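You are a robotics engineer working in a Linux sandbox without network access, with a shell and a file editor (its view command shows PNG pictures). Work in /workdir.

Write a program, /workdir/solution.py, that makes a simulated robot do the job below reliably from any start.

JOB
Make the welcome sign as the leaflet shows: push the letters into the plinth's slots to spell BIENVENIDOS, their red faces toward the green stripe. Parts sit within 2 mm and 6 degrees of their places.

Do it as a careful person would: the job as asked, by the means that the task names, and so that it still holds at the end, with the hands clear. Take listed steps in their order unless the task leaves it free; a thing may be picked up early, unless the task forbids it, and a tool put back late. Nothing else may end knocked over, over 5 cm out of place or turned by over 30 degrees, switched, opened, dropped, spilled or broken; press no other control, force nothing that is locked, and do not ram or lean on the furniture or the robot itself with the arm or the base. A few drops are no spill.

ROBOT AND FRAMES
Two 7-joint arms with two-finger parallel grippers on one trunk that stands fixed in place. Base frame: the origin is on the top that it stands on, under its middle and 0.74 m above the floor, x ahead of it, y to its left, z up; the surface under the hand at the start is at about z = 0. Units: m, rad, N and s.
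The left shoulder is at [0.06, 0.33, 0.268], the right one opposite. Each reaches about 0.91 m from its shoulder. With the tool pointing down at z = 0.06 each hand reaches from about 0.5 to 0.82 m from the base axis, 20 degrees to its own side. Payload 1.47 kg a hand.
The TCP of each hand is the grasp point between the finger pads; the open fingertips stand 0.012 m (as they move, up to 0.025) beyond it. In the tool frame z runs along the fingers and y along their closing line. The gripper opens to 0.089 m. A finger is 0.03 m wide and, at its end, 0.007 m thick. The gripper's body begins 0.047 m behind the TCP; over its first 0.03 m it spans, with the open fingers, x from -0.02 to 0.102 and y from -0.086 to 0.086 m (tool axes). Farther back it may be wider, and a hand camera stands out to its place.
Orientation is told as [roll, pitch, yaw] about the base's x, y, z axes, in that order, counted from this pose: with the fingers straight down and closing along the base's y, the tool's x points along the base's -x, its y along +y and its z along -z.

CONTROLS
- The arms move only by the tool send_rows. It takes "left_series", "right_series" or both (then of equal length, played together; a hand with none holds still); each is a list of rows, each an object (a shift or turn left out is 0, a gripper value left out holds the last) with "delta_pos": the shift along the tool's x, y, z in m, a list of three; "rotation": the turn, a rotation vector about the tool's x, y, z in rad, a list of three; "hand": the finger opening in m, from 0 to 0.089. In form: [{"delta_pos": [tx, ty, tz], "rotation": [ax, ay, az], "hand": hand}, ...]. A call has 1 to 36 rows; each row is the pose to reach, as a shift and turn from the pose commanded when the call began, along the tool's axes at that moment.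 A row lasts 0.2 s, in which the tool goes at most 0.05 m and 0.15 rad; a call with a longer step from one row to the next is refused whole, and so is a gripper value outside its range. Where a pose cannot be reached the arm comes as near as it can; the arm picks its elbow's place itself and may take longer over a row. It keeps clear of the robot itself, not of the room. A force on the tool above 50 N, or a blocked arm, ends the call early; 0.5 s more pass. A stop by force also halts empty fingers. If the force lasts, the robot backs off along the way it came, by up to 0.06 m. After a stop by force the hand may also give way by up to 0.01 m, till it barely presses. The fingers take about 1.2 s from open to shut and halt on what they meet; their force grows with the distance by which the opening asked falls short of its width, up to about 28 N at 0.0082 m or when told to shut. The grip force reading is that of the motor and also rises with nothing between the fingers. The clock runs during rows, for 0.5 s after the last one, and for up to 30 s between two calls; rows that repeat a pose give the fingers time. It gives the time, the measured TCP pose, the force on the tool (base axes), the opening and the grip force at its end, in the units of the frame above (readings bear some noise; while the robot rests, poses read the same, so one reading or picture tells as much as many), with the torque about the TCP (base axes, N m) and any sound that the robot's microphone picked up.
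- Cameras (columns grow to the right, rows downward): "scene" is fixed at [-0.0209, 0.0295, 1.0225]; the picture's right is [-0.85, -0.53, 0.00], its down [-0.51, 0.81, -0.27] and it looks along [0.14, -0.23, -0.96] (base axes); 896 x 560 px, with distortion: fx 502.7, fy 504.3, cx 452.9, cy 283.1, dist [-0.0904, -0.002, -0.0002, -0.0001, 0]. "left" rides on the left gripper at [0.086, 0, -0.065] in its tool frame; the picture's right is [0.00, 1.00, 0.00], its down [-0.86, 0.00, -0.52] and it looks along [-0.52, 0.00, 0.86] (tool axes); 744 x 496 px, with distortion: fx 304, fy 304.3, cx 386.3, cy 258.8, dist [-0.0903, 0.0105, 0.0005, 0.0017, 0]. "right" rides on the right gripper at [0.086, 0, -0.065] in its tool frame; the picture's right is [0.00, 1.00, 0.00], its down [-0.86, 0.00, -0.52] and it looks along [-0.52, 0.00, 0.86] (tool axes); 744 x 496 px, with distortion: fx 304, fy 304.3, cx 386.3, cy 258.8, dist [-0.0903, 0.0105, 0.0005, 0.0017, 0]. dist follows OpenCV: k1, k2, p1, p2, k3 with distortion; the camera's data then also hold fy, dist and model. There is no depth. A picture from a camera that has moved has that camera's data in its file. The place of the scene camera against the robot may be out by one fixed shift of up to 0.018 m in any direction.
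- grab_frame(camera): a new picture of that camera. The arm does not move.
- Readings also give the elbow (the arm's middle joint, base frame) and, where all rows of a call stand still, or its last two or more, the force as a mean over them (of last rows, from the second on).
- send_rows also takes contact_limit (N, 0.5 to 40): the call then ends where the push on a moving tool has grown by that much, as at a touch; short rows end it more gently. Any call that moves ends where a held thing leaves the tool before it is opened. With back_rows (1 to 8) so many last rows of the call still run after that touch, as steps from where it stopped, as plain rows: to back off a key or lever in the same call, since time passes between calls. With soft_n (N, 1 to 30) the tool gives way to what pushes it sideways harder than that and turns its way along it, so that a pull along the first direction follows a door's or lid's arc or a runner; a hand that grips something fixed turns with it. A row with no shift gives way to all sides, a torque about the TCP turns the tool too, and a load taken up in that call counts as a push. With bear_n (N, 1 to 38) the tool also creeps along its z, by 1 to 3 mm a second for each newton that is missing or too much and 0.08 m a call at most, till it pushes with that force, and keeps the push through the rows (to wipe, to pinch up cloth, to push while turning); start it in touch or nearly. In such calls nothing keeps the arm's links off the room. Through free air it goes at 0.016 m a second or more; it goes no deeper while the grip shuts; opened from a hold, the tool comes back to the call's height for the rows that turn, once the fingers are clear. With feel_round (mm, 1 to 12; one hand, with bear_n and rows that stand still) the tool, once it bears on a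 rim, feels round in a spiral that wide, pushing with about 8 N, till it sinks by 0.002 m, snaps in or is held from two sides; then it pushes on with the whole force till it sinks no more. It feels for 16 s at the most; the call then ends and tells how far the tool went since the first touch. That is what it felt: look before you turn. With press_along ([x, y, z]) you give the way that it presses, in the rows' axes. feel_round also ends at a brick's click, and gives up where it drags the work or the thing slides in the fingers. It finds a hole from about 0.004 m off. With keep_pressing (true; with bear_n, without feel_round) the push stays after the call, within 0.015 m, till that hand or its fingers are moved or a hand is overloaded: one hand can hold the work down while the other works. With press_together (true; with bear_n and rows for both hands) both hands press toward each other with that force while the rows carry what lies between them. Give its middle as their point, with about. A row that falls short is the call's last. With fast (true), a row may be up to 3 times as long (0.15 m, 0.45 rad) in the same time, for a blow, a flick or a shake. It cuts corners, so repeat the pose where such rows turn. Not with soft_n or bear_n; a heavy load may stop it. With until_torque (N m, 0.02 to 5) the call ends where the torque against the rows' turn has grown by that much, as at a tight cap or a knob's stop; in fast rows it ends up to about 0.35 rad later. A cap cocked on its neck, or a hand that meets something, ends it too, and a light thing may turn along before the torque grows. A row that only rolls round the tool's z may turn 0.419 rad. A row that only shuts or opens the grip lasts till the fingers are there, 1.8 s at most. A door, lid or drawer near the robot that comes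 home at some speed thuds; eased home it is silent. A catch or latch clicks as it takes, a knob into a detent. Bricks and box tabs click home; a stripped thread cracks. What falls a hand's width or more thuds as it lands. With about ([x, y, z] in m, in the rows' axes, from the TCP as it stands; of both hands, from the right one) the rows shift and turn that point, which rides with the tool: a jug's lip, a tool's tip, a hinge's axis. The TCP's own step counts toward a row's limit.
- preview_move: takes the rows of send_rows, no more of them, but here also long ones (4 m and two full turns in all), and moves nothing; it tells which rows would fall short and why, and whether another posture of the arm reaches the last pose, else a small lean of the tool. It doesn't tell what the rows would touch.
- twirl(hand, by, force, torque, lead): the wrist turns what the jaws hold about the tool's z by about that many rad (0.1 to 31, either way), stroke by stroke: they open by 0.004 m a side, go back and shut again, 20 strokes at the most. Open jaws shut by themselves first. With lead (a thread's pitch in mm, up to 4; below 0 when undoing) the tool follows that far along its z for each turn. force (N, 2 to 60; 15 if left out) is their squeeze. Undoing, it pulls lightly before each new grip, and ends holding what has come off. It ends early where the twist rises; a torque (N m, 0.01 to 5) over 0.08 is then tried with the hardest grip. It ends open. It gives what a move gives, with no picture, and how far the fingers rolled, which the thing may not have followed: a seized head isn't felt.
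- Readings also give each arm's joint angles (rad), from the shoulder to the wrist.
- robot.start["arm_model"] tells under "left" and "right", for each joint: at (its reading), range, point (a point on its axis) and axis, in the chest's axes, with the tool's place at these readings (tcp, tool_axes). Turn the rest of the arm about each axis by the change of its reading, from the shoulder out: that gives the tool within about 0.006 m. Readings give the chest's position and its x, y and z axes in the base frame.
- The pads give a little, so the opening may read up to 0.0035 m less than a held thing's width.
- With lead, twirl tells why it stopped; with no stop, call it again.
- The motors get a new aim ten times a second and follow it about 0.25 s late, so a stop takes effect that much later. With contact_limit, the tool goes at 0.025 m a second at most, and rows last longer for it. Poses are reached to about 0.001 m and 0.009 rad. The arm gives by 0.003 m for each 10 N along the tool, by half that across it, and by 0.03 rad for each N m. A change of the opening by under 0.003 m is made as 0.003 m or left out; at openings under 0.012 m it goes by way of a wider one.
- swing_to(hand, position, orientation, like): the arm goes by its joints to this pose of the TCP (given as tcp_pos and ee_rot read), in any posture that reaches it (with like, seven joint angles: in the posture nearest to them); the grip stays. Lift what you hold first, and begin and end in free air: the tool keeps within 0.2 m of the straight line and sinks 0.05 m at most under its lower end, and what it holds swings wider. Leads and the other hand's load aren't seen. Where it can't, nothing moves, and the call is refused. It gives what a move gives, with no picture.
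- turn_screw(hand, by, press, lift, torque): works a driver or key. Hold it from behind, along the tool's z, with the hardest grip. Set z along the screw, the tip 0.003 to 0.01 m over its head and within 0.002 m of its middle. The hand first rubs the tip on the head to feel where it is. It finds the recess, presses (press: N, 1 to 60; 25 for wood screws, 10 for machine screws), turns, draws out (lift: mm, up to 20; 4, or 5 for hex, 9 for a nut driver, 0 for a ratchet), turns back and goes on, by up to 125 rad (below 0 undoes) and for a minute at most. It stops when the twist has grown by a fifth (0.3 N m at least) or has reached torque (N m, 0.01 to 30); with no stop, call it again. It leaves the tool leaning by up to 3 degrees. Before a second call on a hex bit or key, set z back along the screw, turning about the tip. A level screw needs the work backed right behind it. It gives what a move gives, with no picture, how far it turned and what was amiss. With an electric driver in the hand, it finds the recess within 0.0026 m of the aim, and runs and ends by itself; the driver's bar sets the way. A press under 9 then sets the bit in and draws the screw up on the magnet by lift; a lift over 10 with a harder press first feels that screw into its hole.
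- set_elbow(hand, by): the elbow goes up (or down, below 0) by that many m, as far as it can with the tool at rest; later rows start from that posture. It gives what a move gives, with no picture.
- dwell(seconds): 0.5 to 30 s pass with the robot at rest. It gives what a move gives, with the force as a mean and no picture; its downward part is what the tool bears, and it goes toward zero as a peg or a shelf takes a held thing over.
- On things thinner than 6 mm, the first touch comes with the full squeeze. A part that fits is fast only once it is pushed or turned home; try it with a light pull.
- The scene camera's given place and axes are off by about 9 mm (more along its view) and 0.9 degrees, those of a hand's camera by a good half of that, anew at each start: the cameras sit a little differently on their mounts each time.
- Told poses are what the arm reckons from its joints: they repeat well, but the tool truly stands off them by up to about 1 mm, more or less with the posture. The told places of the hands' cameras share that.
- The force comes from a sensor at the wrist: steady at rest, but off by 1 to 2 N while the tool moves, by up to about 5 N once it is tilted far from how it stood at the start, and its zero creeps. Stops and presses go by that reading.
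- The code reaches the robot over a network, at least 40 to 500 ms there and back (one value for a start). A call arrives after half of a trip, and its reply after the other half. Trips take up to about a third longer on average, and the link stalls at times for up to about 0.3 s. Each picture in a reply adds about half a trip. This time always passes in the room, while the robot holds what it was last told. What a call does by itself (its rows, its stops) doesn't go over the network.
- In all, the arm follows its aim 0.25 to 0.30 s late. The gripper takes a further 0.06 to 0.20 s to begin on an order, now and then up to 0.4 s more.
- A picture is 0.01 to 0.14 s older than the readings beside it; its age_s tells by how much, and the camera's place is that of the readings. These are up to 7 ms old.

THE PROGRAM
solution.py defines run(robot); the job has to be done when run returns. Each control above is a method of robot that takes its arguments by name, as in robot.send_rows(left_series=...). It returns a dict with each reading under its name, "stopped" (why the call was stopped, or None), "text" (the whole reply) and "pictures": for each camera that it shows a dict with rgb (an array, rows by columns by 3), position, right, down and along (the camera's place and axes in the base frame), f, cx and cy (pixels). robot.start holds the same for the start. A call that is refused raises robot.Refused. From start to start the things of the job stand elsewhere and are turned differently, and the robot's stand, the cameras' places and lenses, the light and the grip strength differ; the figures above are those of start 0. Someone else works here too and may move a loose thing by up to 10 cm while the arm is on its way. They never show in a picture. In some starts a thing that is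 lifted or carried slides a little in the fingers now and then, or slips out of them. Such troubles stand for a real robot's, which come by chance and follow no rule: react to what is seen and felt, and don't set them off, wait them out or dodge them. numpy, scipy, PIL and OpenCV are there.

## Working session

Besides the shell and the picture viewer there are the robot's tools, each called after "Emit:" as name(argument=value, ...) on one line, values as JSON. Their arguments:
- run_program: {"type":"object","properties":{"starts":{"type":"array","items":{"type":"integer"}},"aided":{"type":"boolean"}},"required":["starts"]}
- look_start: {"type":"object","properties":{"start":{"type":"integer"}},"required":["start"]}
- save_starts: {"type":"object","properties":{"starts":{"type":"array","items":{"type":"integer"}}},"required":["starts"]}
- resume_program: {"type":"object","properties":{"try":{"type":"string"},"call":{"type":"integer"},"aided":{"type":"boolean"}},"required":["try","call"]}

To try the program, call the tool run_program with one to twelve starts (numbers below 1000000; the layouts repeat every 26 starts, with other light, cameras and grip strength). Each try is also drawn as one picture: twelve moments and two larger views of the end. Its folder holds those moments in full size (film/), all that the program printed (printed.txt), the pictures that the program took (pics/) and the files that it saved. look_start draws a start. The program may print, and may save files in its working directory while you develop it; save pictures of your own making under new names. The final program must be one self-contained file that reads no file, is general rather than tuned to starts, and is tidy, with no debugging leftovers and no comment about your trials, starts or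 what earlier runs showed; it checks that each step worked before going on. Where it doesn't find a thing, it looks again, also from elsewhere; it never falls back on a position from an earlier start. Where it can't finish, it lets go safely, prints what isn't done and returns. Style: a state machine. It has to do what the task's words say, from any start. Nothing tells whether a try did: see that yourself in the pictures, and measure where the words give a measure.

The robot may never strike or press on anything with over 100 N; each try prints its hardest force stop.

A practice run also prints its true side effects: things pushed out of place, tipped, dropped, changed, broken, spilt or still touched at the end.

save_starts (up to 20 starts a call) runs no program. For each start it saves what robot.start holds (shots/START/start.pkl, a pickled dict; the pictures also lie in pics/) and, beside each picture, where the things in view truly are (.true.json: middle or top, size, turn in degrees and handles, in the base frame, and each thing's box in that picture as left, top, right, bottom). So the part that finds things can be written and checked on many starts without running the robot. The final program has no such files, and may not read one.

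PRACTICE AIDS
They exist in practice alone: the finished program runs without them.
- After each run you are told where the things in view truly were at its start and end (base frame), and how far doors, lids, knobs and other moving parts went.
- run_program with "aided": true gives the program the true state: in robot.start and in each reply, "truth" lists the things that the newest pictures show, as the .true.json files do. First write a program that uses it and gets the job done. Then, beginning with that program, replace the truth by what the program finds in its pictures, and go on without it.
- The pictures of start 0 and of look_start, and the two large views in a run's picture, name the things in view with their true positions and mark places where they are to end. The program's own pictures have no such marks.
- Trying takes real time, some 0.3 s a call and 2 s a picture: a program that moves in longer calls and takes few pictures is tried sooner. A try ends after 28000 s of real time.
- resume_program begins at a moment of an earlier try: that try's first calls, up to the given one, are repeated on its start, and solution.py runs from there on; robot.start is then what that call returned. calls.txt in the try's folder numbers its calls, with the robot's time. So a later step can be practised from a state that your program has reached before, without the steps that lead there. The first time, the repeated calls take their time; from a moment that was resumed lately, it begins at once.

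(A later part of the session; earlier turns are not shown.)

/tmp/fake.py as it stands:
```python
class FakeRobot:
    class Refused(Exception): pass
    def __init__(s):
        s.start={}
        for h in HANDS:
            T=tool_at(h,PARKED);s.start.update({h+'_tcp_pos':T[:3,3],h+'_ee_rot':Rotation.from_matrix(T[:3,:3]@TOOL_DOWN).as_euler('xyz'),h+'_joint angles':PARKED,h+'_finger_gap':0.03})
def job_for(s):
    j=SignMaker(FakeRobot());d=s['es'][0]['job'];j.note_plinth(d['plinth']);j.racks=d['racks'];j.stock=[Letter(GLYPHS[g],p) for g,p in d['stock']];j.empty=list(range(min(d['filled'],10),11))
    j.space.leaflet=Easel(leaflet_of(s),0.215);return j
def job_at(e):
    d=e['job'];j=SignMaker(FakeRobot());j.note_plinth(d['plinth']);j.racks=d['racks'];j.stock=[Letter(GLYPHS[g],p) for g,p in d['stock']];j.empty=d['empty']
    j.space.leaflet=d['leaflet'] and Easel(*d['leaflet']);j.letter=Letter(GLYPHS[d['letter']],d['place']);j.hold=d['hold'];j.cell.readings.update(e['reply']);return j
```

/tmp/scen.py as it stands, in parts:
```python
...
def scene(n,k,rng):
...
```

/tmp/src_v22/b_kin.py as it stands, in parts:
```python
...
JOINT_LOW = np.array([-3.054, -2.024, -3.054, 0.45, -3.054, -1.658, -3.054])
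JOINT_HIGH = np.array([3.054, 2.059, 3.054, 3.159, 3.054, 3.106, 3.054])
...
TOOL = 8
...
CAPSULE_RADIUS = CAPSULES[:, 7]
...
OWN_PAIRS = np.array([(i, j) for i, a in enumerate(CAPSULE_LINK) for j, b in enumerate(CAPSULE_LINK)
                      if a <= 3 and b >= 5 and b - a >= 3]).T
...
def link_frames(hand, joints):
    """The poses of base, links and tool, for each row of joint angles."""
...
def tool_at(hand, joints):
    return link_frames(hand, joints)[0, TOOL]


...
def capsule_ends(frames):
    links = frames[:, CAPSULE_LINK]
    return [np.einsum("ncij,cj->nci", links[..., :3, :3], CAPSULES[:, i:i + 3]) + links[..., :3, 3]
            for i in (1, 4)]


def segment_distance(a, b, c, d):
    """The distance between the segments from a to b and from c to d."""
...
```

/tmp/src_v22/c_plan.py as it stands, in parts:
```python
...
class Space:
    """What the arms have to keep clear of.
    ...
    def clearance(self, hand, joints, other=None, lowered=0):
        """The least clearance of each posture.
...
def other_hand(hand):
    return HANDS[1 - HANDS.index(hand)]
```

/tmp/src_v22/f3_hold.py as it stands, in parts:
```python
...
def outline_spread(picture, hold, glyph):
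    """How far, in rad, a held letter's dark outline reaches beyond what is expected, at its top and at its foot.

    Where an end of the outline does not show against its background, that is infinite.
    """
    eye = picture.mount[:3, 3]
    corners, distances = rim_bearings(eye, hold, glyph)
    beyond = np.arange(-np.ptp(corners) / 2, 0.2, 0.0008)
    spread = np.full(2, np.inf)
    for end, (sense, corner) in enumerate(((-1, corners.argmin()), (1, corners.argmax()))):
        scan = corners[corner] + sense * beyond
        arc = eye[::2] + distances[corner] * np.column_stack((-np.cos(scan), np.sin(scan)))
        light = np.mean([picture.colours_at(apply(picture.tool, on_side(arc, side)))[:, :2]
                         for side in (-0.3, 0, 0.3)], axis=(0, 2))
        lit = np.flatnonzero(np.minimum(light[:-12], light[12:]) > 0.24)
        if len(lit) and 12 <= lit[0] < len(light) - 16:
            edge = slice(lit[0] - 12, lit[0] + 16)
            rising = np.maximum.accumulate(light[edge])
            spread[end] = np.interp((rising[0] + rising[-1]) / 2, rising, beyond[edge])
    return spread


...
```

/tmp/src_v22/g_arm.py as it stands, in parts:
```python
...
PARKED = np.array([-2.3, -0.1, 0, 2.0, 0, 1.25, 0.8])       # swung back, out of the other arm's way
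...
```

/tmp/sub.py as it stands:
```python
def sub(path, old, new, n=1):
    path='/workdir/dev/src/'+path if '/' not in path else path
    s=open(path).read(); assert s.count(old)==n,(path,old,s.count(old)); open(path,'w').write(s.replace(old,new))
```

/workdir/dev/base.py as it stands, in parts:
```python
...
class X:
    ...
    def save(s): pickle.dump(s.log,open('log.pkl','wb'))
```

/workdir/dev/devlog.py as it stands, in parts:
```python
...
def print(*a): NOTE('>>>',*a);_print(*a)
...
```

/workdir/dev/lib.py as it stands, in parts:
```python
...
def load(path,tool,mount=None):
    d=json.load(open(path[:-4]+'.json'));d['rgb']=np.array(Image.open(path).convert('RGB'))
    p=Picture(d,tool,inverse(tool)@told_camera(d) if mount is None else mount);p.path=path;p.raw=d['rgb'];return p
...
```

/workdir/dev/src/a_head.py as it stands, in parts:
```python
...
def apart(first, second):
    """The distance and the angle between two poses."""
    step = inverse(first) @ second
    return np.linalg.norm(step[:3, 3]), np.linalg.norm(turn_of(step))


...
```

```bash
cd /workdir; python3 - <<'E'
exec(open('/tmp/sub.py').read())
sub('f3_hold.py','''        if len(lit) and 12 <= lit[0] < len(light) - 16:
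            edge = slice(lit[0] - 12, lit[0] + 16)
''','''        if len(lit) and 20 <= lit[0] < len(light) - 30:
            near = np.arange(max(lit[0] - 60, 12), lit[0] + 12)     # a soft shadow may lie between edge and light
            sharpest = near[((light[near + 5] - light[near - 5]) / (light[near + 5] + 0.15)).argmax()]
            edge = slice(sharpest - 10, sharpest + 12)
''')
E
f=runs/023_start130/notes.txt; n=$(grep -n ">>> INSERT" $f | head -1 | cut -d: -f1); m=$(grep -n ">>> GATHER" $f | head -1 | cut -d: -f1); sed -n "$((n-3)),$((m))p" $f | grep -v "pic right\|fit_plinth" | cut -c1-150 | awk 'NR>60 || /^(>>>|==|short|hold|seated)/' | grep -v "cont=5\|^short" | tail -110
```

```text
   #271 438.9 send_ r [175.6 -465.7 89.7] [0.2 0.0 90.3] F[-0.1, -0.1, 0.1] g8.9   
   #272 440.4 send_ r [175.6 -465.3 190.2] [0.2 0.0 90.2] F[-0.2, 0.0, -0.3] g8.9   
== CARRY
   #273 442.3 swing r [245.2 -263.0 190.0] [0.1 0.0 74.6] F[-0.4, -0.5, 0.0] g8.9 q[1.1,-0.5,-0.6,2.5,2.9,-1.0,-0.5]  
== APPROACH
   #274 443.4 send_ r [244.9 -263.2 180.0] [0.2 0.0 74.5] F[-0.7, -0.1, 0.1] g8.9  cont=8 
spread [ 0.1 -0.9] sag -0.1
   #277 448.6 send_ r [244.4 -264.7 106.6] [0.2 0.1 74.5] F[-0.4, -0.1, 0.0] g8.9  cont=4 
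== GAUGE
   #278 450.8 send_ r [244.7 -263.9 100.9] [0.2 0.0 74.5] F[-0.3, -0.5, 0.1] g8.9  cont=3 the force on the tool changed by as much as was asked
spread [0.1 2.4]
hold [ 1.39   -0.535   3.6238]
   #281 453.1 send_ r [244.3 -263.4 109.3] [-0.4 -3.7 74.6] F[-0.6, -0.6, 0.1] g8.9   
== INSERT
   #282 454.0 send_ r [225.7 -257.7 110.5] [-1.3 -3.7 74.4] F[5.9, -3.0, 2.4] g9.2   
   #284 457.1 send_ r [224.3 -257.3 108.9] [-0.5 -3.7 74.5] F[4.0, -1.9, -0.7] g9.2   
   #286 459.6 send_ r [223.3 -257.5 108.7] [0.0 -3.5 74.6] F[4.5, 0.0, 0.1] g9.2   
   #288 462.3 send_ r [222.5 -256.4 108.3] [0.7 -3.2 74.7] F[3.1, -2.2, 0.4] g9.2   
   #290 464.8 send_ r [221.9 -258.3 108.6] [0.2 -3.7 74.4] F[-0.5, 0.2, 0.0] g9.2   
   #292 467.8 send_ r [222.0 -258.3 109.1] [0.2 -3.7 74.7] F[-0.3, -0.4, -0.1] g8.9   
seated 11.6 [ 0.6139 -1.3299]
>>> INSERT: the I does not go home
== RECOVER
   #294 471.1 send_ r [221.6 -257.4 190.1] [0.2 -3.8 74.7] F[-0.7, -0.1, 0.1] g8.9   
== CARRY
   #295 472.1 swing r [244.1 -262.9 189.3] [-0.1 -3.6 74.3] F[-0.4, -0.3, 0.1] g8.9 q[1.2,-0.5,-0.6,2.6,2.8,-1.0,-0.5]  
== APPROACH
   #296 473.3 send_ r [244.3 -263.3 178.7] [-0.1 -3.7 74.3] F[-0.5, -0.2, 0.3] g8.9  cont=8 
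spread [-0.  -3.1] sag -0.5
   #299 478.3 send_ r [239.9 -263.6 106.1] [-0.1 -3.6 73.4] F[-0.5, -0.2, -0.1] g8.9  cont=4 
== GAUGE
   #300 480.5 send_ r [240.2 -263.4 100.5] [-0.1 -3.6 73.3] F[-0.4, -0.2, 0.3] g8.9  cont=3 the force on the tool changed by as much as was asked
spread [0.  0.6]
hold [ 1.8399 -0.6756  4.2519]
   #303 482.9 send_ r [239.6 -262.3 109.4] [0.3 -4.3 73.7] F[-0.5, -0.1, 0.4] g8.9   
== INSERT
   #304 483.8 send_ r [218.3 -256.0 109.4] [0.2 -4.3 73.7] F[0.2, -0.2, 0.0] g8.9   
   #306 486.9 send_ r [219.1 -257.0 109.4] [-0.2 -4.3 73.3] F[-0.4, -0.5, -0.1] g8.9   
   #308 489.8 send_ r [218.2 -257.5 109.0] [-0.2 -4.3 73.8] F[-0.4, 0.0, -0.3] g8.9   
   #310 492.8 send_ r [219.3 -255.1 109.4] [-0.1 -4.2 73.3] F[-0.3, -0.1, -0.2] g8.9   
   #312 495.8 send_ r [219.4 -257.0 108.5] [0.5 -4.2 73.3] F[-0.5, -0.3, 0.0] g8.9   
   #314 499.8 send_ r [219.7 -256.0 99.9] [0.3 -4.2 73.3] F[-0.6, -1.8, 9.1] g8.9  bear=10 soft=2 
   #315 500.7 send_ r [217.3 -256.4 105.3] [-0.2 -4.2 73.8] F[-0.1, -0.2, 0.0] g8.9   
seated 11.2 [ 0.5387 -0.8815]
>>> INSERT: the I does not go home
== RECOVER
   #317 503.6 send_ r [217.2 -256.7 190.1] [-0.2 -4.2 73.8] F[-0.1, -0.3, 0.0] g8.9   
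== CARRY
   #318 504.7 swing r [240.1 -262.0 189.9] [-0.2 -4.2 73.7] F[-0.2, -0.3, 0.1] g8.9 q[1.2,-0.6,-0.6,2.6,2.8,-1.0,-0.5]  
== APPROACH
   #319 505.8 send_ r [239.9 -262.7 179.3] [-0.2 -4.2 73.8] F[-0.4, 0.0, 0.0] g8.9  cont=8 
spread [ 0.2 -3.8] sag -0.9
   #322 510.9 send_ r [239.7 -262.9 105.3] [-0.2 -4.1 73.4] F[-0.7, -0.2, -0.3] g8.9  cont=4 
== GAUGE
   #323 513.2 send_ r [240.4 -262.7 100.6] [-0.2 -4.1 73.4] F[-0.3, -0.5, 0.5] g8.9  cont=3 the force on the tool changed by as much as was asked
spread [ 0.2 -0.1]
hold [ 1.5135 -0.5715  4.3818]
   #326 515.6 send_ r [239.5 -263.7 109.4] [0.2 -4.7 73.8] F[-0.6, -0.2, -0.1] g8.9   
== INSERT
   #327 516.5 send_ r [218.5 -257.0 109.1] [0.2 -4.7 73.8] F[-0.2, 0.1, 0.1] g8.9   
   #329 520.5 send_ r [218.5 -256.8 99.9] [0.3 -4.8 73.8] F[-2.8, -1.5, 11.8] g8.9  bear=10 soft=2 
   #330 521.4 send_ r [218.4 -256.6 104.8] [-0.1 -4.2 73.4] F[-0.4, -0.3, -0.4] g8.9   
>>> INSERT: the right hand was stopped short
== RECOVER
   #331 522.7 send_ r [217.5 -256.4 191.1] [-0.1 -4.2 73.4] F[-0.3, -0.3, 0.1] g8.9   
== LAY_DOWN
>>> The I has to be put down and gripped afresh.
   !! swing_to was refused: it found no way there; nothing moved
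   #333 525.4 swing r [254.9 -132.8 229.8] [-5.2 15.4 134.5] F[-0.5, -0.5, -0.4] g8.9 q[0.9,-0.2,0.2,2.3,2.9,-1.1,-1.2]  
   #334 527.5 swing r [165.6 29.8 207.3] [0.5 2.8 -160.5] F[-0.6, 0.0, -0.1] g8.9 q[0.6,0.3,0.9,1.9,2.8,-1.1,-1.9]  
   #335 529.4 swing r [190.3 24.7 190.1] [0.1 -4.2 -95.7] F[-0.8, -0.1, -0.3] g8.9 q[0.3,0.7,1.4,1.8,2.5,-1.3,-2.7]  
   #336 530.9 send_ r [189.8 24.5 97.2] [0.1 -4.4 -95.8] F[-0.4, -0.3, -0.1] g8.9   
   #337 534.5 send_ r [190.0 24.4 62.4] [0.1 -4.4 -95.8] F[-0.5, -0.3, 0.5] g8.9  cont=3 the force on the tool changed by as much as was asked
   #338 535.4 send_ r [190.2 24.5 63.4] [0.1 -4.4 -95.8] F[-0.5, -0.4, 0.1] g8.9   
   #339 536.7 send_ r [190.1 24.5 63.3] [0.1 -4.4 -95.8] F[-0.5, -0.2, 0.3] g24.8   
   #340 538.4 send_ r [190.5 28.5 113.4] [0.1 -4.4 -95.8] F[-0.4, -0.1, -0.2] g24.8   
   #341 539.7 send_ r [191.5 27.9 190.1] [0.1 -4.3 -95.9] F[-0.7, -0.5, -0.1] g24.8   
   #342 540.8 send_ r [191.1 28.3 190.1] [0.1 -4.4 -95.9] F[-0.7, -0.3, 0.1] g30.0   
== FIND_LEAFLET
   #343 546.5 swing r [380.6 -98.7 204.7] [-1.2 -1.4 -8.4] F[-0.8, 0.1, 0.1] g30.0 q[-0.2,0.5,1.1,1.8,2.7,-1.2,1.2]  
   #344 547.9 swing r [425.7 -118.8 339.2] [0.2 -34.6 -30.2] F[-0.6, -0.2, 0.1] g30.0 q[0.1,0.2,0.9,1.7,2.3,-1.4,1.7]  
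   #347 551.6 swing r [306.5 22.9 220.7] [-0.9 -10.5 15.0] F[-0.7, -0.3, 0.2] g30.0 q[0.7,0.3,0.4,1.7,2.8,-1.1,1.0]  
   #348 553.1 swing r [408.8 -179.9 338.8] [0.0 -34.8 -0.1] F[-1.3, 0.0, -0.2] g30.0 q[0.9,-0.3,-0.2,2.1,2.6,-1.0,1.0]  
   #351 556.3 swing r [272.6 -242.5 250.7] [-3.6 -7.3 4.6] F[-0.4, -0.1, 0.3] g30.0 q[1.0,-0.4,-0.3,2.4,2.9,-1.1,0.7]  
   #352 557.8 swing r [425.5 -240.9 338.6] [-0.1 -34.9 30.1] F[-0.5, -0.2, -0.2] g30.0 q[1.4,-0.6,-0.8,2.1,2.5,-0.9,0.3]  
leaflet 384 [-0.266  0.114]
== SEARCH
   #355 562.2 swing r [309.1 -273.6 203.9] [-1.2 -0.7 4.1] F[-0.4, 0.1, 0.2] g30.0 q[1.3,-0.3,-0.8,2.3,2.9,-1.0,0.5]  
   #356 565.7 swing r [170.5 -25.3 236.3] [-1.8 2.5 0.2] F[-0.2, -0.2, 0.0] g30.0 q[-0.1,0.3,1.5,2.0,2.9,-1.2,1.5]  
   #357 567.1 swing r [199.6 25.8 214.4] [-0.2 0.2 30.0] F[-0.2, -0.1, 0.2] g30.0 q[0.2,0.7,1.5,1.9,2.4,-1.3,1.4]  
   #360 573.0 swing r [180.1 14.5 214.7] [0.1 0.2 -149.8] F[-0.4, -0.3, 0.1] g30.0 q[0.1,0.7,1.6,1.9,2.4,-1.3,-1.7]  
rough [ 0.1677 -0.23    0.024 ] [ 0.1721 -0.2112  0.0322] (np.float64(204.93051499243435), np.float64(0.1722474729128693))
   #363 577.4 swing r [206.2 -10.3 204.8] [1.0 1.6 -151.4] F[0.1, -0.3, 0.1] g30.0 q[0.2,0.3,1.2,2.0,2.8,-1.1,-2.2]  
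   #364 580.4 swing r [150.8 -117.6 215.2] [0.3 0.6 -139.2] F[-0.3, 0.1, -0.1] g30.0 q[2.1,-0.4,-0.7,2.4,2.9,-1.1,-2.3]  
   #365 581.9 swing r [181.1 -206.2 181.6] [-0.2 -15.3 -149.8] F[-0.2, 0.2, 0.2] g30.0 q[2.4,-1.0,-1.1,2.5,2.5,-1.4,-1.8]  
   #368 585.0 swing r [154.9 -226.5 211.5] [-1.3 -6.7 179.1] F[-0.2, -0.2, 0.0] g30.0 q[2.0,-0.9,-0.7,2.7,2.7,-1.3,-1.5]  
   #369 588.3 swing r [302.9 148.9 202.9] [13.5 22.5 -43.2] F[-0.6, 0.0, 0.2] g30.0 q[1.7,0.1,-0.7,2.1,0.6,0.7,-1.8]  
   #370 590.9 swing r [163.7 -206.2 182.5] [0.1 -14.8 -29.9] F[-0.6, -0.3, -0.2] g30.0 q[2.0,-1.5,-0.5,2.9,-0.7,1.9,-0.7]  
   #373 594.2 swing r [150.0 -130.8 205.0] [-0.4 1.7 -67.2] F[-0.5, -0.4, -0.1] g30.0 q[1.5,-1.0,-0.3,2.8,-0.2,1.3,-0.6]  
   #374 596.5 swing r [168.5 62.0 225.4] [-64.3 -15.1 -165.8] F[-0.7, 0.4, 0.1] g30.0 q[2.1,-0.9,-1.0,2.8,1.1,0.1,-0.1]  
   #375 599.1 swing r [172.2 -221.8 182.2] [-0.2 -15.0 89.9] F[-0.5, -0.1, 0.1] g30.0 q[2.2,-1.4,-0.6,2.9,2.4,-1.4,0.5]  
close 3 [ 0.1953 -0.2198  0.0422] (np.float64(288.34280165408416), np.float64(0.09478345944518227)) [ 0.03  1.   -0.01]
== GATHER
   vs truth None tilt 90
gather right LAY_DOWN (np.float64(0.025800000000000003), np.float64(0.013800000000000002), array([-0., -0., -1.]), np.float64(0.010232926493277974)) [
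   #378 607.1 swing r [163.3 -210.1 190.0] [-0.1 0.1 163.2] F[-0.6, 0.0, 0.4] g30.0 q[2.0,-0.8,-0.7,2.7,2.6,-1.2,-1.1]  
   #379 608.2 send_ r [163.3 -210.2 189.9] [-0.1 0.1 163.1] F[-0.5, 0.0, 0.4] g26.0   
   #380 612.9 send_ r [163.0 -210.4 90.6] [-0.1 0.1 163.2] F[-0.4, -0.1, -0.2] g26.0  cont=8 
   #381 615.0 send_ r [163.5 -209.6 71.8] [-0.1 0.1 163.2] F[-0.8, 0.1, 0.9] g26.0  cont=4 the force on the tool changed by as much as was asked
>>> GATHER: the fingers do not get round the I
```

View /workdir/runs/023_start130/film.png

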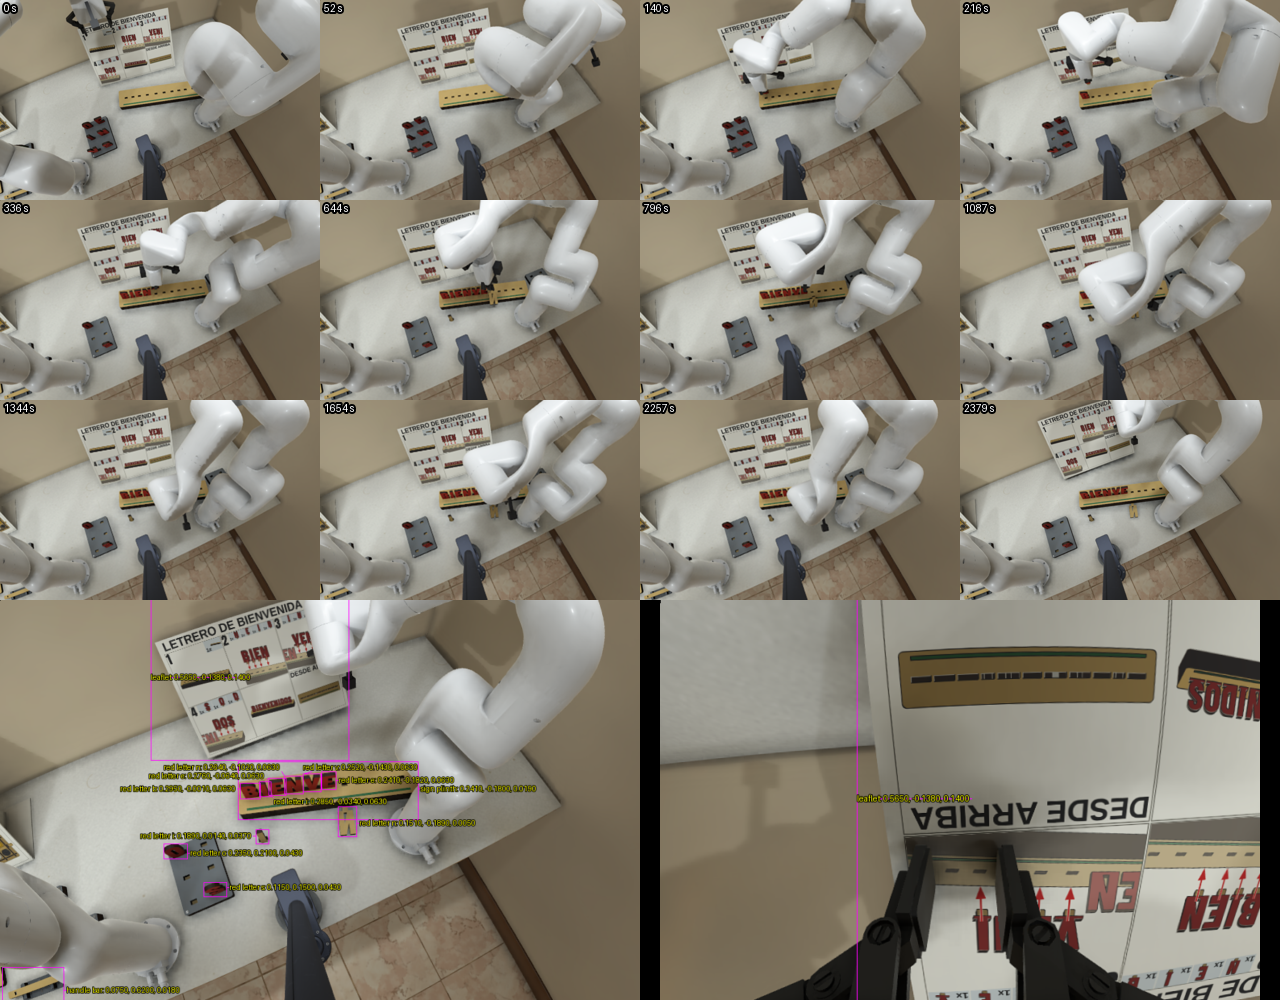

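```bash
cd /workdir; cat > /tmp/d5.py <<'E'
exec(open('/tmp/scen.py').read())
log=[e for e in pickle.load(open('runs/023_start130/log.pkl','rb')) if 'n' in e]
a,b=log[-2],log[-1];j=job_at(b)
print(j.space.leaflet, scene(0,0,np.random.default_rng()).space.leaflet)
print(a['args'],a['joints']['right']);print(b['args'],b['joints']['right']);print(b['reply']['text'][-700:])
q0,q1=a['joints']['right'],np.array(b['args']['like'])
for s in np.linspace(0,1,11):
    q=q0+s*(q1-q0);print('%.1f'%s,q.round(2),tool_at('right',q)[:3,3],j.space.clearance('right',q,PARKED))
print(j.space.clearance('right',b['joints']['right'],PARKED))
# how often does the reached posture differ from the asked one
for run in sorted(os.listdir('runs')):
    if run[:3] not in ('022','023'): continue
    L=[e for e in pickle.load(open(f'runs/{run}/log.pkl','rb')) if e['control']=='swing_to']
    d=np.array([abs(e['joints'][e['args']['hand']]-e['args']['like']).max() for e in L if 'n' in e])
    print(run,len(L),'refused',sum('refused' in e for e in L),'dev>0.1',(d>0.1).sum(),'>0.5',(d>0.5).sum(),d.max().round(2))
E
python3 /tmp/d5.py
```

```text
Easel(foot=array([[-0.1395,  0.9902,  0.    ,  0.4079],
       [-0.9902, -0.1395,  0.    , -0.1042],
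       [ 0.    ,  0.    ,  1.    ,  0.    ],
       [ 0.    ,  0.    ,  0.    ,  1.    ]]), half_width=np.float64(0.21500000000000016)) Easel(foot=array([[-0.1219,  0.9925,  0.    ,  0.4082],
       [-0.9925, -0.1219,  0.    , -0.1072],
       [ 0.    ,  0.    ,  1.    ,  0.    ],
       [ 0.    ,  0.    ,  0.    ,  1.    ]]), half_width=0.215)
{'hand': 'right', 'position': [0.37943917090944496, -0.19353398375979064, 0.21016956337511017], 'orientation': [0.3199745532698703, -0.239852180047472, -0.4062092647605477], 'like': [-1.2868894975560743, 0.7025412337566893, 2.1497768673824633, 2.404569577834159, 2.228851956968145, -0.94268233961345, 1.726959670198789]} [-1.281  0.709  2.142  2.4    2.234 -0.946  1.717]
{'hand': 'right', 'position': [0.3812766146712556, -0.6328841478758922, 0.21155237565493873], 'orientation': [-0.3744853038397411, 0.03555065454121076, 0.7861643976281143], 'like': [-1.7523444547720681, -0.5336433030737128, 0.9833375466788383, 2.4964502102816684, 0.6669103926802287, 0.6660012462531351, 1.1211022685427101]} [-1.419  0.34   1.778  2.424  1.724 -0.452  1.499]
 2.002, -0.012, 1.25, 0.808]
left_elbow: [0.043, 0.345, 0.565]
right_tcp_pos: [0.5284, -0.3095, 0.1716]
right_ee_rot: [0.061, -0.667, -0.031]
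right_force: [-4.3, -0.6, 2.3]
right_moment: [-0.05, -0.21, -0.03]
right_finger_gap: 0.0324
right_finger_force: 0.4
right_joint angles: [-1.419, 0.34, 1.778, 2.424, 1.724, -0.452, 1.499]
right_elbow: [0.1239, -0.4089, 0.5479]
chest position: [-0.0, -0.0001, 0.268]
chest axes: [[1.0, -0.0001, 0.0], [0.0001, 1.0, 0.0], [0.0, 0.0, 1.0]]
head pan, tilt: [-0.431, 1.147]
stops so far: 1, the hardest at 101 N
stopped (right hand): the force on the tool passed its limit at 101 N (the readings are from after the stop); the commanded pose is now the measured one
0.0 [-1.28  0.71  2.14  2.4   2.23 -0.95  1.72] [ 0.379  -0.1934  0.2098] [0.0424]
0.1 [-1.33  0.58  2.03  2.41  2.08 -0.78  1.66] [ 0.4359 -0.2214  0.1892] [-0.0068]
0.2 [-1.38  0.46  1.91  2.42  1.92 -0.62  1.6 ] [ 0.4842 -0.2601  0.1757] [-0.0619]
0.3 [-1.42  0.34  1.79  2.43  1.76 -0.46  1.54] [ 0.5211 -0.306   0.1683] [-0.0703]
0.4 [-1.47  0.21  1.68  2.44  1.61 -0.3   1.48] [ 0.545  -0.3559  0.1656] [-0.0525]
0.5 [-1.52  0.09  1.56  2.45  1.45 -0.14  1.42] [ 0.5547 -0.4077  0.1661] [-0.0624]
0.6 [-1.56 -0.04  1.45  2.46  1.29  0.02  1.36] [ 0.5496 -0.4598  0.1688] [-0.0565]
0.7 [-1.61 -0.16  1.33  2.47  1.14  0.18  1.3 ] [ 0.5293 -0.5106  0.1738] [-0.0344]
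0.8 [-1.66 -0.29  1.22  2.48  0.98  0.34  1.24] [ 0.4939 -0.5583  0.1817] [0.0039]
0.9 [-1.71 -0.41  1.1   2.49  0.82  0.5   1.18] [ 0.444  -0.6002  0.194 ] [0.0276]
1.0 [-1.75 -0.53  0.98  2.5   0.67  0.67  1.12] [ 0.3813 -0.6329  0.2116] [0.0346]
[-0.0681]
022_start104 82 refused 4 dev>0.1 2 >0.5 1 0.51
022_start105 78 refused 0 dev>0.1 4 >0.5 3 3.21
022_start107 102 refused 3 dev>0.1 3 >0.5 0 0.34
022_start110 143 refused 12 dev>0.1 6 >0.5 1 2.58
022_start111 109 refused 0 dev>0.1 6 >0.5 3 0.89
022_start112 1083 refused 92 dev>0.1 43 >0.5 15 3.42
022_start114 98 refused 1 dev>0.1 6 >0.5 0 0.43
022_start116 74 refused 0 dev>0.1 4 >0.5 0 0.14
022_start117 95 refused 13 dev>0.1 1 >0.5 0 0.25
022_start118 438 refused 6 dev>0.1 25 >0.5 5 2.44
023_start110 204 refused 34 dev>0.1 14 >0.5 4 2.83
023_start112 108 refused 2 dev>0.1 15 >0.5 1 2.43
023_start116 226 refused 19 dev>0.1 9 >0.5 1 0.6
023_start118 119 refused 2 dev>0.1 4 >0.5 1 0.57
023_start130 479 refused 14 dev>0.1 38 >0.5 1 1.12
023_start131 226 refused 8 dev>0.1 25 >0.5 0 0.26
023_start132 96 refused 1 dev>0.1 5 >0.5 0 0.2
023_start133 102 refused 4 dev>0.1 3 >0.5 0 0.18
```

```bash
cd /workdir; cat > /tmp/d6.py <<'E'
exec(open('/tmp/scen.py').read())
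sp=Space();sp.far_side=2
def parts(h,q,other):
    a,b=capsule_ends(link_frames(h,q));i,j=OWN_PAIRS
    own=(segment_distance(a[:, i], b[:, i], a[:, j], b[:, j]) - CAPSULE_RADIUS[i] - CAPSULE_RADIUS[j])[0];k=own.argmin()
    return 'own %.3f (%d,%d)'%(own[k]-0.02,i[k],j[k]),'all %.3f'%sp.clearance(h,q,other)[0]
n=0
for run in sorted(os.listdir('runs')):
    if run[:3] not in ('022','023'): continue
    L=pickle.load(open(f'runs/{run}/log.pkl','rb'));prev=None
    for k,e in enumerate(L):
        if 'n' not in e: continue
        if e['control']=='swing_to':
            h=e['args']['hand'];like=np.array(e['args']['like']);d=e['joints'][h]-like
            if abs(d).max()>0.5: print(run[4:],e['n'],h[0],'from',prev['joints'][h].round(1).tolist(),'like',like.round(1).tolist(),'got',e['joints'][h].round(1).tolist(),*parts(h,like,e['joints'][other_hand(h)]),'split' if 'refused' in L[k-1] else '',(e['reply']['stopped'] or '')[-60:])
        prev=e
E
python3 /tmp/d6.py | sed 's/, /,/g'
```

```text
start104 51 l from [-0.1,-0.9,0.2,2.8,0.0,1.2,0.1] like [-0.8,-1.3,0.2,2.1,-0.5,1.4,-0.5] got [-0.3,-1.2,0.2,2.0,-0.8,1.7,-0.2] own 0.160 (5,11) all 0.045  
start105 30 l from [-2.1,-0.4,-0.0,1.8,0.2,1.7,0.8] like [-0.8,-1.4,0.1,2.1,0.6,1.6,0.8] got [0.6,-0.7,0.2,1.7,2.7,-1.5,-1.3] own 0.154 (5,11) all 0.046  
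start105 280 l from [-2.2,-0.1,-0.1,2.0,-0.0,1.2,0.8] like [-1.4,-0.9,-0.2,2.0,-0.2,1.5,1.0] got [-0.6,-0.5,-0.6,1.4,2.7,-1.7,-1.9] own 0.168 (5,11) all 0.053  
start105 311 l from [-0.2,-0.5,0.5,2.5,0.4,1.3,-0.0] like [-1.7,-1.0,0.4,1.5,0.2,1.3,0.9] got [-1.1,-0.8,0.5,1.4,-0.5,1.4,1.3] own 0.197 (5,11) all 0.036  
start110 30 l from [-2.2,-0.3,-0.1,2.2,-0.1,1.2,0.7] like [-1.8,-1.2,0.0,2.1,-0.0,1.1,1.3] got [-1.0,-0.7,0.1,1.4,2.3,-1.5,-1.3] own 0.159 (5,11) all 0.025  
start111 27 l from [-2.2,-0.1,-0.1,2.0,-0.0,1.3,0.8] like [-1.8,-1.3,0.2,2.2,0.5,2.1,1.2] got [-1.3,-1.2,0.1,2.2,0.3,2.0,1.6] own 0.056 (3,18) all 0.026  
start111 296 r from [1.6,0.4,-0.4,1.7,0.2,1.1,2.7] like [1.6,-0.4,-0.4,2.6,-0.1,0.8,2.5] got [1.6,0.4,-0.4,1.7,0.2,1.1,2.7] own 0.114 (5,11) all 0.027  ng left the tool; the commanded pose is now the measured one
start111 393 l from [-0.4,-0.8,0.2,2.6,0.3,1.6,2.1] like [-1.7,-1.3,0.4,2.3,-0.2,1.5,1.7] got [-1.0,-1.0,0.2,2.2,-0.6,1.7,2.2] own 0.144 (5,11) all 0.031  
start112 68 l from [-2.0,-0.5,-0.0,2.3,-0.0,1.4,1.1] like [-1.8,-1.0,0.4,1.6,-0.2,1.2,0.6] got [-1.3,-0.8,0.5,1.6,-0.7,1.4,1.0] own 0.188 (5,11) all 0.025  
start112 123 l from [-1.4,-0.3,0.3,1.8,0.1,2.3,-0.1] like [-2.9,-1.0,0.1,1.9,-0.2,1.4,0.6] got [-2.1,-0.4,-0.0,1.2,2.5,-1.7,-2.2] own 0.173 (5,11) all 0.020  
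start112 195 r from [-1.2,-0.3,-0.3,2.7,-2.2,-0.9,-1.9] like [-0.4,-1.7,-0.3,3.0,-0.2,0.9,-1.1] got [-1.5,-0.9,-0.0,2.6,-2.2,-1.1,0.8] own 0.060 (4,11) all 0.024  
start112 847 l from [-2.1,-0.6,0.0,2.3,-0.0,1.4,0.8] like [-0.7,-1.1,-0.2,2.1,-0.1,1.8,-0.1] got [-1.1,-0.6,-0.2,1.7,-3.0,-1.7,2.7] own 0.158 (5,11) all 0.089  
start112 871 r from [-2.3,-0.4,-0.0,2.4,-0.1,1.7,1.3] like [-2.7,-1.8,-0.3,2.5,-1.3,2.7,0.9] got [0.4,-1.5,0.6,2.7,0.7,1.3,-1.1] own 0.085 (7,18) all 0.024  
start112 985 r from [-1.6,-0.4,0.4,2.4,0.1,1.5,1.6] like [-2.3,-0.1,0.0,2.0,0.0,1.2,0.8] got [-1.8,-0.3,0.2,2.3,0.0,1.4,1.3] own 0.165 (5,11) all 0.014   after the stop); the commanded pose is now the measured one
start112 1006 r from [-1.7,-1.6,0.6,1.4,1.4,2.4,-1.0] like [-1.8,-1.7,0.4,1.7,1.2,2.6,-0.3] got [-1.3,-1.4,0.9,1.7,0.9,2.1,0.0] own 0.121 (7,18) all 0.037 split 
start112 1009 r from [-0.9,-1.3,0.8,2.1,0.8,2.0,1.2] like [-2.4,-1.8,-0.5,1.6,-1.3,2.7,0.4] got [-0.7,-0.5,1.6,1.7,0.6,1.8,-1.2] own 0.105 (7,18) all 0.024  
start112 1026 l from [0.6,0.5,-2.0,2.3,-2.6,-1.1,-1.2] like [-0.4,-0.8,-0.2,2.5,0.1,1.7,1.6] got [0.5,0.3,-1.7,2.4,-2.5,-0.9,-0.7] own 0.070 (2,18) all 0.022   after the stop); the commanded pose is now the measured one
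start112 1028 l from [0.5,0.2,-1.7,2.4,-2.5,-0.9,-0.7] like [0.5,-0.8,0.1,2.6,0.1,1.3,-0.1] got [0.5,0.3,-1.7,2.4,-2.5,-0.9,-0.7] own 0.108 (5,11) all 0.064   after the stop); the commanded pose is now the measured one
start112 1030 l from [0.5,0.2,-1.7,2.4,-2.5,-0.9,-0.7] like [0.1,-1.7,-0.1,3.0,0.0,1.1,-0.9] got [-1.0,-1.1,0.1,2.6,-2.3,-1.3,1.1] own 0.060 (4,11) all 0.024  
start112 1792 l from [-1.0,-0.1,1.9,2.0,0.3,1.4,1.7] like [-1.8,-1.8,0.4,1.8,1.4,2.9,0.5] got [-1.0,-1.1,1.0,1.9,0.9,2.0,1.0] own 0.062 (7,18) all 0.024  
start112 1798 l from [-1.7,-1.6,0.5,0.8,2.5,2.3,1.2] like [-1.8,-1.7,0.4,1.7,1.7,2.5,0.8] got [-1.1,-1.0,1.2,1.7,0.9,1.6,1.0] own 0.184 (7,18) all 0.024 split 
start112 2269 r from [-2.2,-0.9,-0.5,1.8,-0.5,2.2,-0.1] like [-2.4,-1.8,0.0,2.6,-1.0,2.9,-0.9] got [1.0,-1.5,0.1,2.8,0.2,1.1,-2.9] own 0.021 (7,18) all 0.021  
start112 2271 r from [1.0,-1.5,0.1,2.8,0.2,1.1,-2.9] like [-0.8,-1.6,-0.4,2.1,-0.8,1.7,-1.5] got [-1.7,-1.1,-0.5,2.1,0.0,1.3,-2.2] own 0.160 (5,11) all 0.056 split 
start118 327 l from [-1.7,-0.5,0.1,1.6,-0.3,1.9,1.6] like [-2.4,-1.1,0.1,2.3,0.2,1.0,1.9] got [-1.4,-0.6,-0.2,1.7,2.6,-1.2,-0.5] own 0.143 (5,11) all 0.020  
start118 407 r from [-1.4,-0.6,0.3,2.6,-0.1,1.3,1.9] like [-1.8,-1.8,0.6,1.9,-0.4,2.8,0.8] got [-1.2,-1.3,0.8,1.9,0.3,2.8,2.3] own 0.037 (6,18) all 0.024  
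start118 792 r from [-0.0,-0.6,0.7,2.7,1.0,0.8,-1.6] like [-1.2,-1.0,0.7,1.3,2.3,2.1,-0.4] got [-0.9,-0.7,1.0,1.2,1.8,1.8,-0.6] own 0.203 (5,11) all 0.038  
start118 1046 r from [-1.4,-1.4,0.7,2.2,1.2,1.9,-1.6] like [-1.6,-1.6,0.5,2.0,1.5,2.3,-1.6] got [-0.7,-0.9,0.8,2.1,0.8,1.4,-1.3] own 0.166 (5,11) all 0.007 split 
start118 1047 r from [-0.7,-0.9,0.8,2.1,0.8,1.4,-1.3] like [-1.8,-1.8,0.3,1.7,1.8,2.8,-1.6] got [-0.8,-0.9,1.2,1.8,0.8,1.6,-1.3] own 0.117 (7,18) all 0.024  
start110 30 l from [-2.2,-0.3,-0.1,2.2,-0.1,1.2,0.7] like [-1.8,-1.2,0.0,2.1,-0.0,1.1,1.3] got [-1.0,-0.7,0.1,1.4,2.3,-1.5,-1.3] own 0.160 (5,11) all 0.024  
start110 223 r from [2.0,-0.4,-1.0,2.4,-0.1,1.8,1.2] like [2.3,1.2,-2.9,2.1,-0.3,2.0,0.6] got [1.1,-1.0,-0.2,1.9,-0.3,2.7,2.2] own 0.107 (2,18) all 0.024  
start110 372 r from [-2.0,-0.8,-0.2,2.8,1.8,-0.1,-2.0] like [-2.6,-1.8,-0.1,3.0,0.2,1.1,-2.9] got [-2.9,-1.1,-0.2,2.6,-2.6,-0.9,-0.2] own 0.059 (4,11) all 0.024  
start110 383 r from [1.5,-1.4,-0.6,2.8,-0.8,1.7,-2.1] like [1.7,-1.7,-0.5,2.7,-1.1,1.7,-2.4] got [0.8,-1.3,-0.4,2.7,-0.5,1.1,-3.0] own 0.102 (2,17) all 0.037  
start112 327 l from [-1.3,-0.4,1.0,1.9,-1.0,1.5,-0.5] like [-1.9,-1.4,0.1,2.0,-0.1,1.0,0.6] got [0.6,-0.8,0.2,1.9,-2.1,2.6,1.3] own 0.166 (5,11) all 0.023  
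start116 646 l from [-2.3,-0.1,-0.0,2.0,0.0,1.2,0.8] like [-2.5,-1.8,0.7,2.1,0.5,2.1,1.1] got [-1.9,-1.3,0.9,2.1,0.2,1.8,1.7] own 0.079 (3,18) all 0.020  
start118 300 l from [-1.0,-1.0,1.0,2.6,-2.4,-1.3,1.0] like [-0.9,-0.9,1.4,2.0,-2.2,-1.4,0.1] got [-1.0,-0.9,1.2,2.4,-2.3,-1.4,0.7] own 0.131 (3,17) all 0.028  ng left the tool; the commanded pose is now the measured one
start130 1327 r from [-1.3,0.7,2.1,2.4,2.2,-0.9,1.7] like [-1.8,-0.5,1.0,2.5,0.7,0.7,1.1] got [-1.4,0.3,1.8,2.4,1.7,-0.5,1.5] own 0.080 (3,11) all 0.035   after the stop); the commanded pose is now the measured one
```

```bash
cd /workdir; cat > /tmp/d7.py <<'E'
exec(open('/tmp/scen.py').read())
R=[]
for run in sorted(os.listdir('runs')):
    if run[:3] not in ('017','018','019','020','021','022','023'): continue
    try: L=pickle.load(open(f'runs/{run}/log.pkl','rb'))
    except Exception: continue
    prev=None
    for k,e in enumerate(L):
        if e['control']=='swing_to' and prev and 'like' in e['args']:
            h=e['args']['hand'];like=np.array(e['args']['like'])
            if 'n' in e and e['reply']['stopped']: prev=e;continue
            R.append(dict(run=run,h=h,frm=prev['joints'][h],like=like,got=e['joints'][h] if 'n' in e else None,other=prev['joints'][other_hand(h)],msg=e.get('refused')))
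        if 'n' in e: prev=e
pickle.dump(R,open('/tmp/SW.pkl','wb'));print(len(R))
from collections import Counter
print(Counter(r['msg'] for r in R))
def elbow(q): return link_frames('right',q)[0,4,:3,3]
im=np.full((700,1500,3),255,np.uint8)
for pas in (0,1,2):
  for r in R:
    cls=2 if r['got'] is None else int(abs(r['got']-r['like']).max()>0.08)
    if cls!=pas: continue
    col=[(200,200,200),(0,0,255),(255,0,0)][cls];E=elbow(r['like'])
    cv2.circle(im,(int(350-(E[1]+0.33)*1000),int(350-(E[0]-0.06)*1000)),2,col,-1)
    cv2.circle(im,(int(1100-(E[1]+0.33)*1000),int(680-(E[2])*1000)),2,col,-1)
    if cls==1:
        G=elbow(r['got'])
        if np.linalg.norm(G-E)<0.08:
            cv2.line(im,(int(350-(E[1]+0.33)*1000),int(350-(E[0]-0.06)*1000)),(int(350-(G[1]+0.33)*1000),int(350-(G[0]-0.06)*1000)),(0,160,0),1)
            cv2.line(im,(int(1100-(E[1]+0.33)*1000),int(680-(E[2])*1000)),(int(1100-(G[1]+0.33)*1000),int(680-(G[2])*1000)),(0,160,0),1)
cv2.imwrite('dev/m1.png',im)
E
python3 /tmp/d7.py
```

```text
5957
Counter({None: 5657, 'swing_to was refused: it found no way there; nothing moved': 300})
```

View /workdir/dev/m1.png

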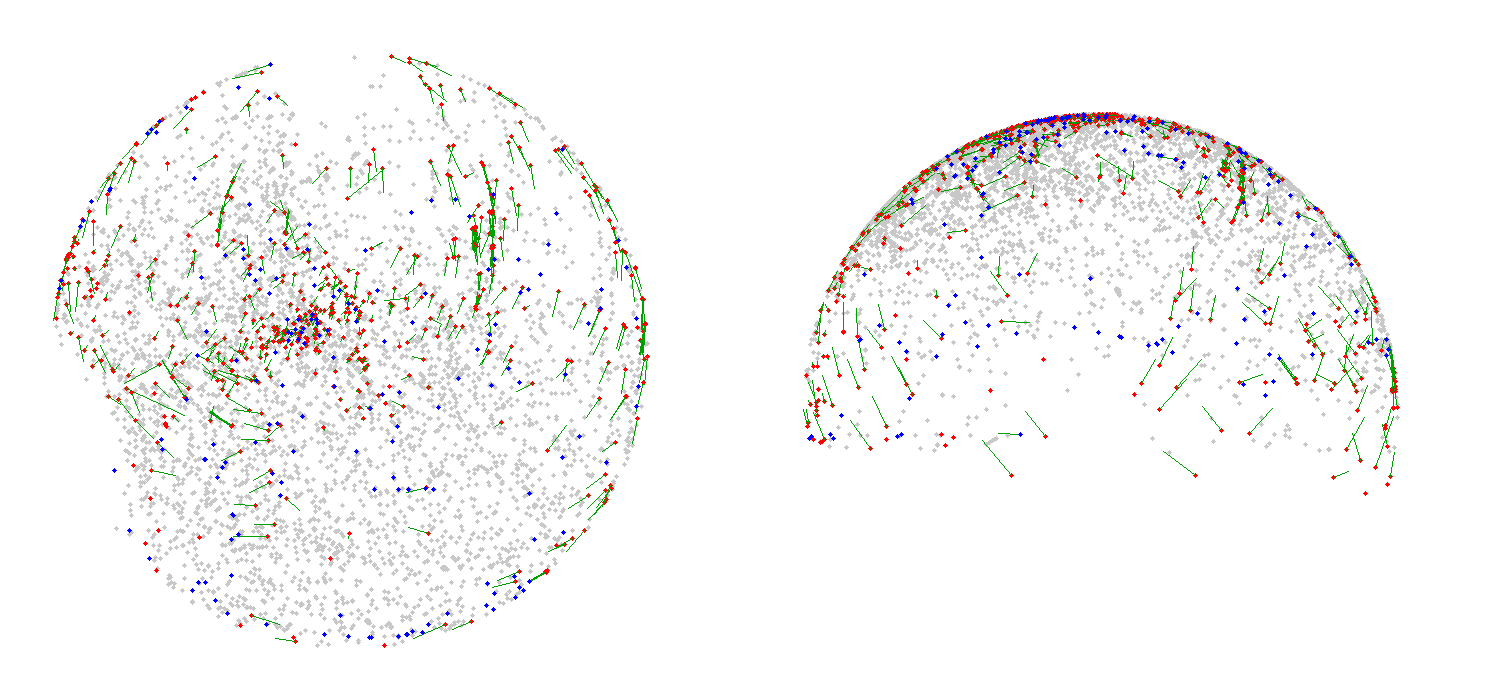

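```bash
cd /workdir; cat > /tmp/d8.py <<'E'
exec(open('/tmp/scen.py').read())
R=pickle.load(open('/tmp/SW.pkl','rb'));sp=Space();sp.room_clearance=lambda p:np.ones(p.shape[:-1])
out=[]
for r in R:
    q=r['frm']+np.linspace(0,1,24)[:,None]*(r['like']-r['frm']);T=link_frames(r['h'],q)[:,TOOL];tips=T[:,:3,3]
    stray=segment_distance(tips,tips+1e-6,tips[:1],tips[-1:]+1e-6).max();sink=min(tips[0,2],tips[-1,2])-tips[:,2].min()
    c=sp.clearance(r['h'],q,r['other']);like=r['like'];F=link_frames('right',like)[0]
    cls=2 if r['got'] is None else 1 if abs(r['got']-r['like']).max()>0.45 else 0
    Ta,Tb=T[0],T[-1];ang=np.array([apart(Ta,t)[1]+apart(t,Tb)[1] for t in T]).max()-apart(Ta,Tb)[1]
    out.append((cls,stray,sink,c.min(),c[0],c[-1],abs(r['like']-r['frm']).max(),np.minimum(like-JOINT_LOW,JOINT_HIGH-like).min(),*like,*tips[-1],T[-1,2,2],ang,abs(like[1]),abs(like[5])))
O=np.array(out);names='stray sink cmin c0 c1 span lim q1 q2 q3 q4 q5 q6 q7 x y z tz ang |q2| |q6|'.split()
print([(O[:,0]==k).sum() for k in range(3)])
for i,n in enumerate(names): print('%5s'%n,*[np.percentile(O[O[:,0]==k,i+1],(2,15,50,85,98)).round(2 if i>4 else 3) for k in range(3)])
np.save('/tmp/O.npy',O)
E
python3 /tmp/d8.py
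```

```text
[np.int64(5612), np.int64(45), np.int64(300)]
stray [0.    0.004 0.019 0.075 0.161] [0.008 0.034 0.095 0.162 0.292] [0.    0.002 0.025 0.088 0.187]
 sink [0.    0.    0.    0.001 0.019] [0.    0.    0.    0.    0.015] [0.    0.    0.    0.002 0.031]
 cmin [0.005 0.02  0.032 0.063 0.102] [-0.024  0.02   0.037  0.063  0.103] [-0.001  0.005  0.019  0.046  0.079]
   c0 [0.007 0.024 0.044 0.091 0.129] [0.006 0.036 0.072 0.103 0.142] [0.005 0.017 0.033 0.064 0.113]
   c1 [0.01  0.024 0.044 0.09  0.129] [0.007 0.024 0.045 0.07  0.113] [0.004 0.006 0.024 0.07  0.113]
 span [0.18 0.43 0.96 1.84 3.18] [0.45 0.78 1.28 1.81 2.15] [0.15 0.4  0.96 1.8  2.75]
  lim [0.15 0.21 0.41 0.83 1.24] [0.18 0.2  0.61 1.09 1.15] [0.11 0.16 0.32 0.7  1.13]
   q1 [-2.42 -1.73  0.32  1.81  2.6 ] [-2.71 -2.28 -1.66 -0.13  2.27] [-2.6  -0.76  0.46  1.9   2.37]
   q2 [-1.64 -1.2  -0.64  0.36  0.92] [-1.82 -1.82 -1.27 -0.88  1.  ] [-1.82 -1.51 -0.79 -0.01  0.51]
   q3 [-2.31 -0.84 -0.02  0.87  1.66] [-1.82 -0.5   0.    0.44  0.68] [-1.46 -0.7  -0.21  0.89  1.58]
   q4 [1.24 1.95 2.53 2.81 2.96] [1.36 1.66 2.07 2.62 2.96] [1.37 2.1  2.68 2.96 3.05]
   q5 [-2.73 -0.74  0.01  1.01  2.85] [-1.42 -0.78 -0.17  0.7   1.89] [-2.85 -0.58  0.6   2.51  2.85]
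   q6 [-1.44 -1.06  1.25  1.61  2.11] [-0.03  1.04  1.42  2.57  2.89] [-1.47 -1.08  0.19  1.71  2.77]
   q7 [-2.85 -1.68  0.38  1.82  2.85] [-2.86 -1.15  0.32  1.11  1.96] [-2.78 -2.34 -0.1   1.5   2.66]
    x [-0.24  0.11  0.21  0.31  0.37] [-0.19 -0.17  0.15  0.3   0.41] [0.07 0.15 0.24 0.31 0.4 ]
    y [-0.66 -0.49 -0.11  0.21  0.66] [-0.49 -0.12  0.32  0.57  0.6 ] [-0.45 -0.4  -0.11  0.22  0.47]
    z [0.19 0.19 0.21 0.26 0.45] [0.28 0.34 0.52 0.67 0.78] [0.19 0.2  0.21 0.26 0.39]
   tz [-1.   -1.   -0.99 -0.87 -0.49] [-0.99 -0.92 -0.73 -0.32 -0.02] [-1.   -1.   -0.97 -0.65 -0.24]
  ang [0.   0.   0.01 0.08 2.08] [0.   0.01 0.04 0.26 1.01] [0.   0.   0.02 0.24 1.42]
 |q2| [0.07 0.27 0.73 1.21 1.64] [0.87 0.91 1.27 1.82 1.82] [0.05 0.27 0.83 1.51 1.82]
 |q6| [0.31 1.04 1.27 1.61 2.11] [0.39 1.08 1.45 2.57 2.89] [0.1  0.55 1.2  1.71 2.77]
```

```bash
cd /workdir; cat > /tmp/d9.py <<'E'
exec(open('/tmp/scen.py').read())
O=np.load('/tmp/O.npy');q=O[:,8:15];z=O[:,17];cls=O[:,0]
F=link_frames('right',q);el=F[:,4,:3,3];wr=F[:,6,:3,3]
im=np.full((600,1500,3),255,np.uint8)
for k in (0,2,1):
    col=[(200,200,200),(0,0,255),(255,0,0)][k]
    for a,e,w,zz in zip(q[cls==k],el[cls==k],wr[cls==k],z[cls==k]):
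        cv2.circle(im,(int(250+a[0]*75),int(300-a[1]*130)),2,col,-1)
        cv2.circle(im,(int(750-(w[1]+0.33)*400),int(590-w[2]*600)),2,col,-1)
        cv2.circle(im,(int(1250+(w[0]-0.06)*400),int(590-w[2]*600)),2,col,-1)
cv2.imwrite('dev/m1.png',im)
for lo,hi in ((0,0.27),(0.27,0.35),(0.35,0.45),(0.45,0.55),(0.55,1)):
    m=(z>lo)&(z<=hi);print(lo,hi,[int((cls[m]==k).sum()) for k in range(3)])
E
python3 /tmp/d9.py
```

```text
0 0.27 [4847, 1, 261]
0.27 0.35 [533, 7, 25]
0.35 0.45 [123, 10, 11]
0.45 0.55 [76, 13, 0]
0.55 1 [33, 14, 3]
```

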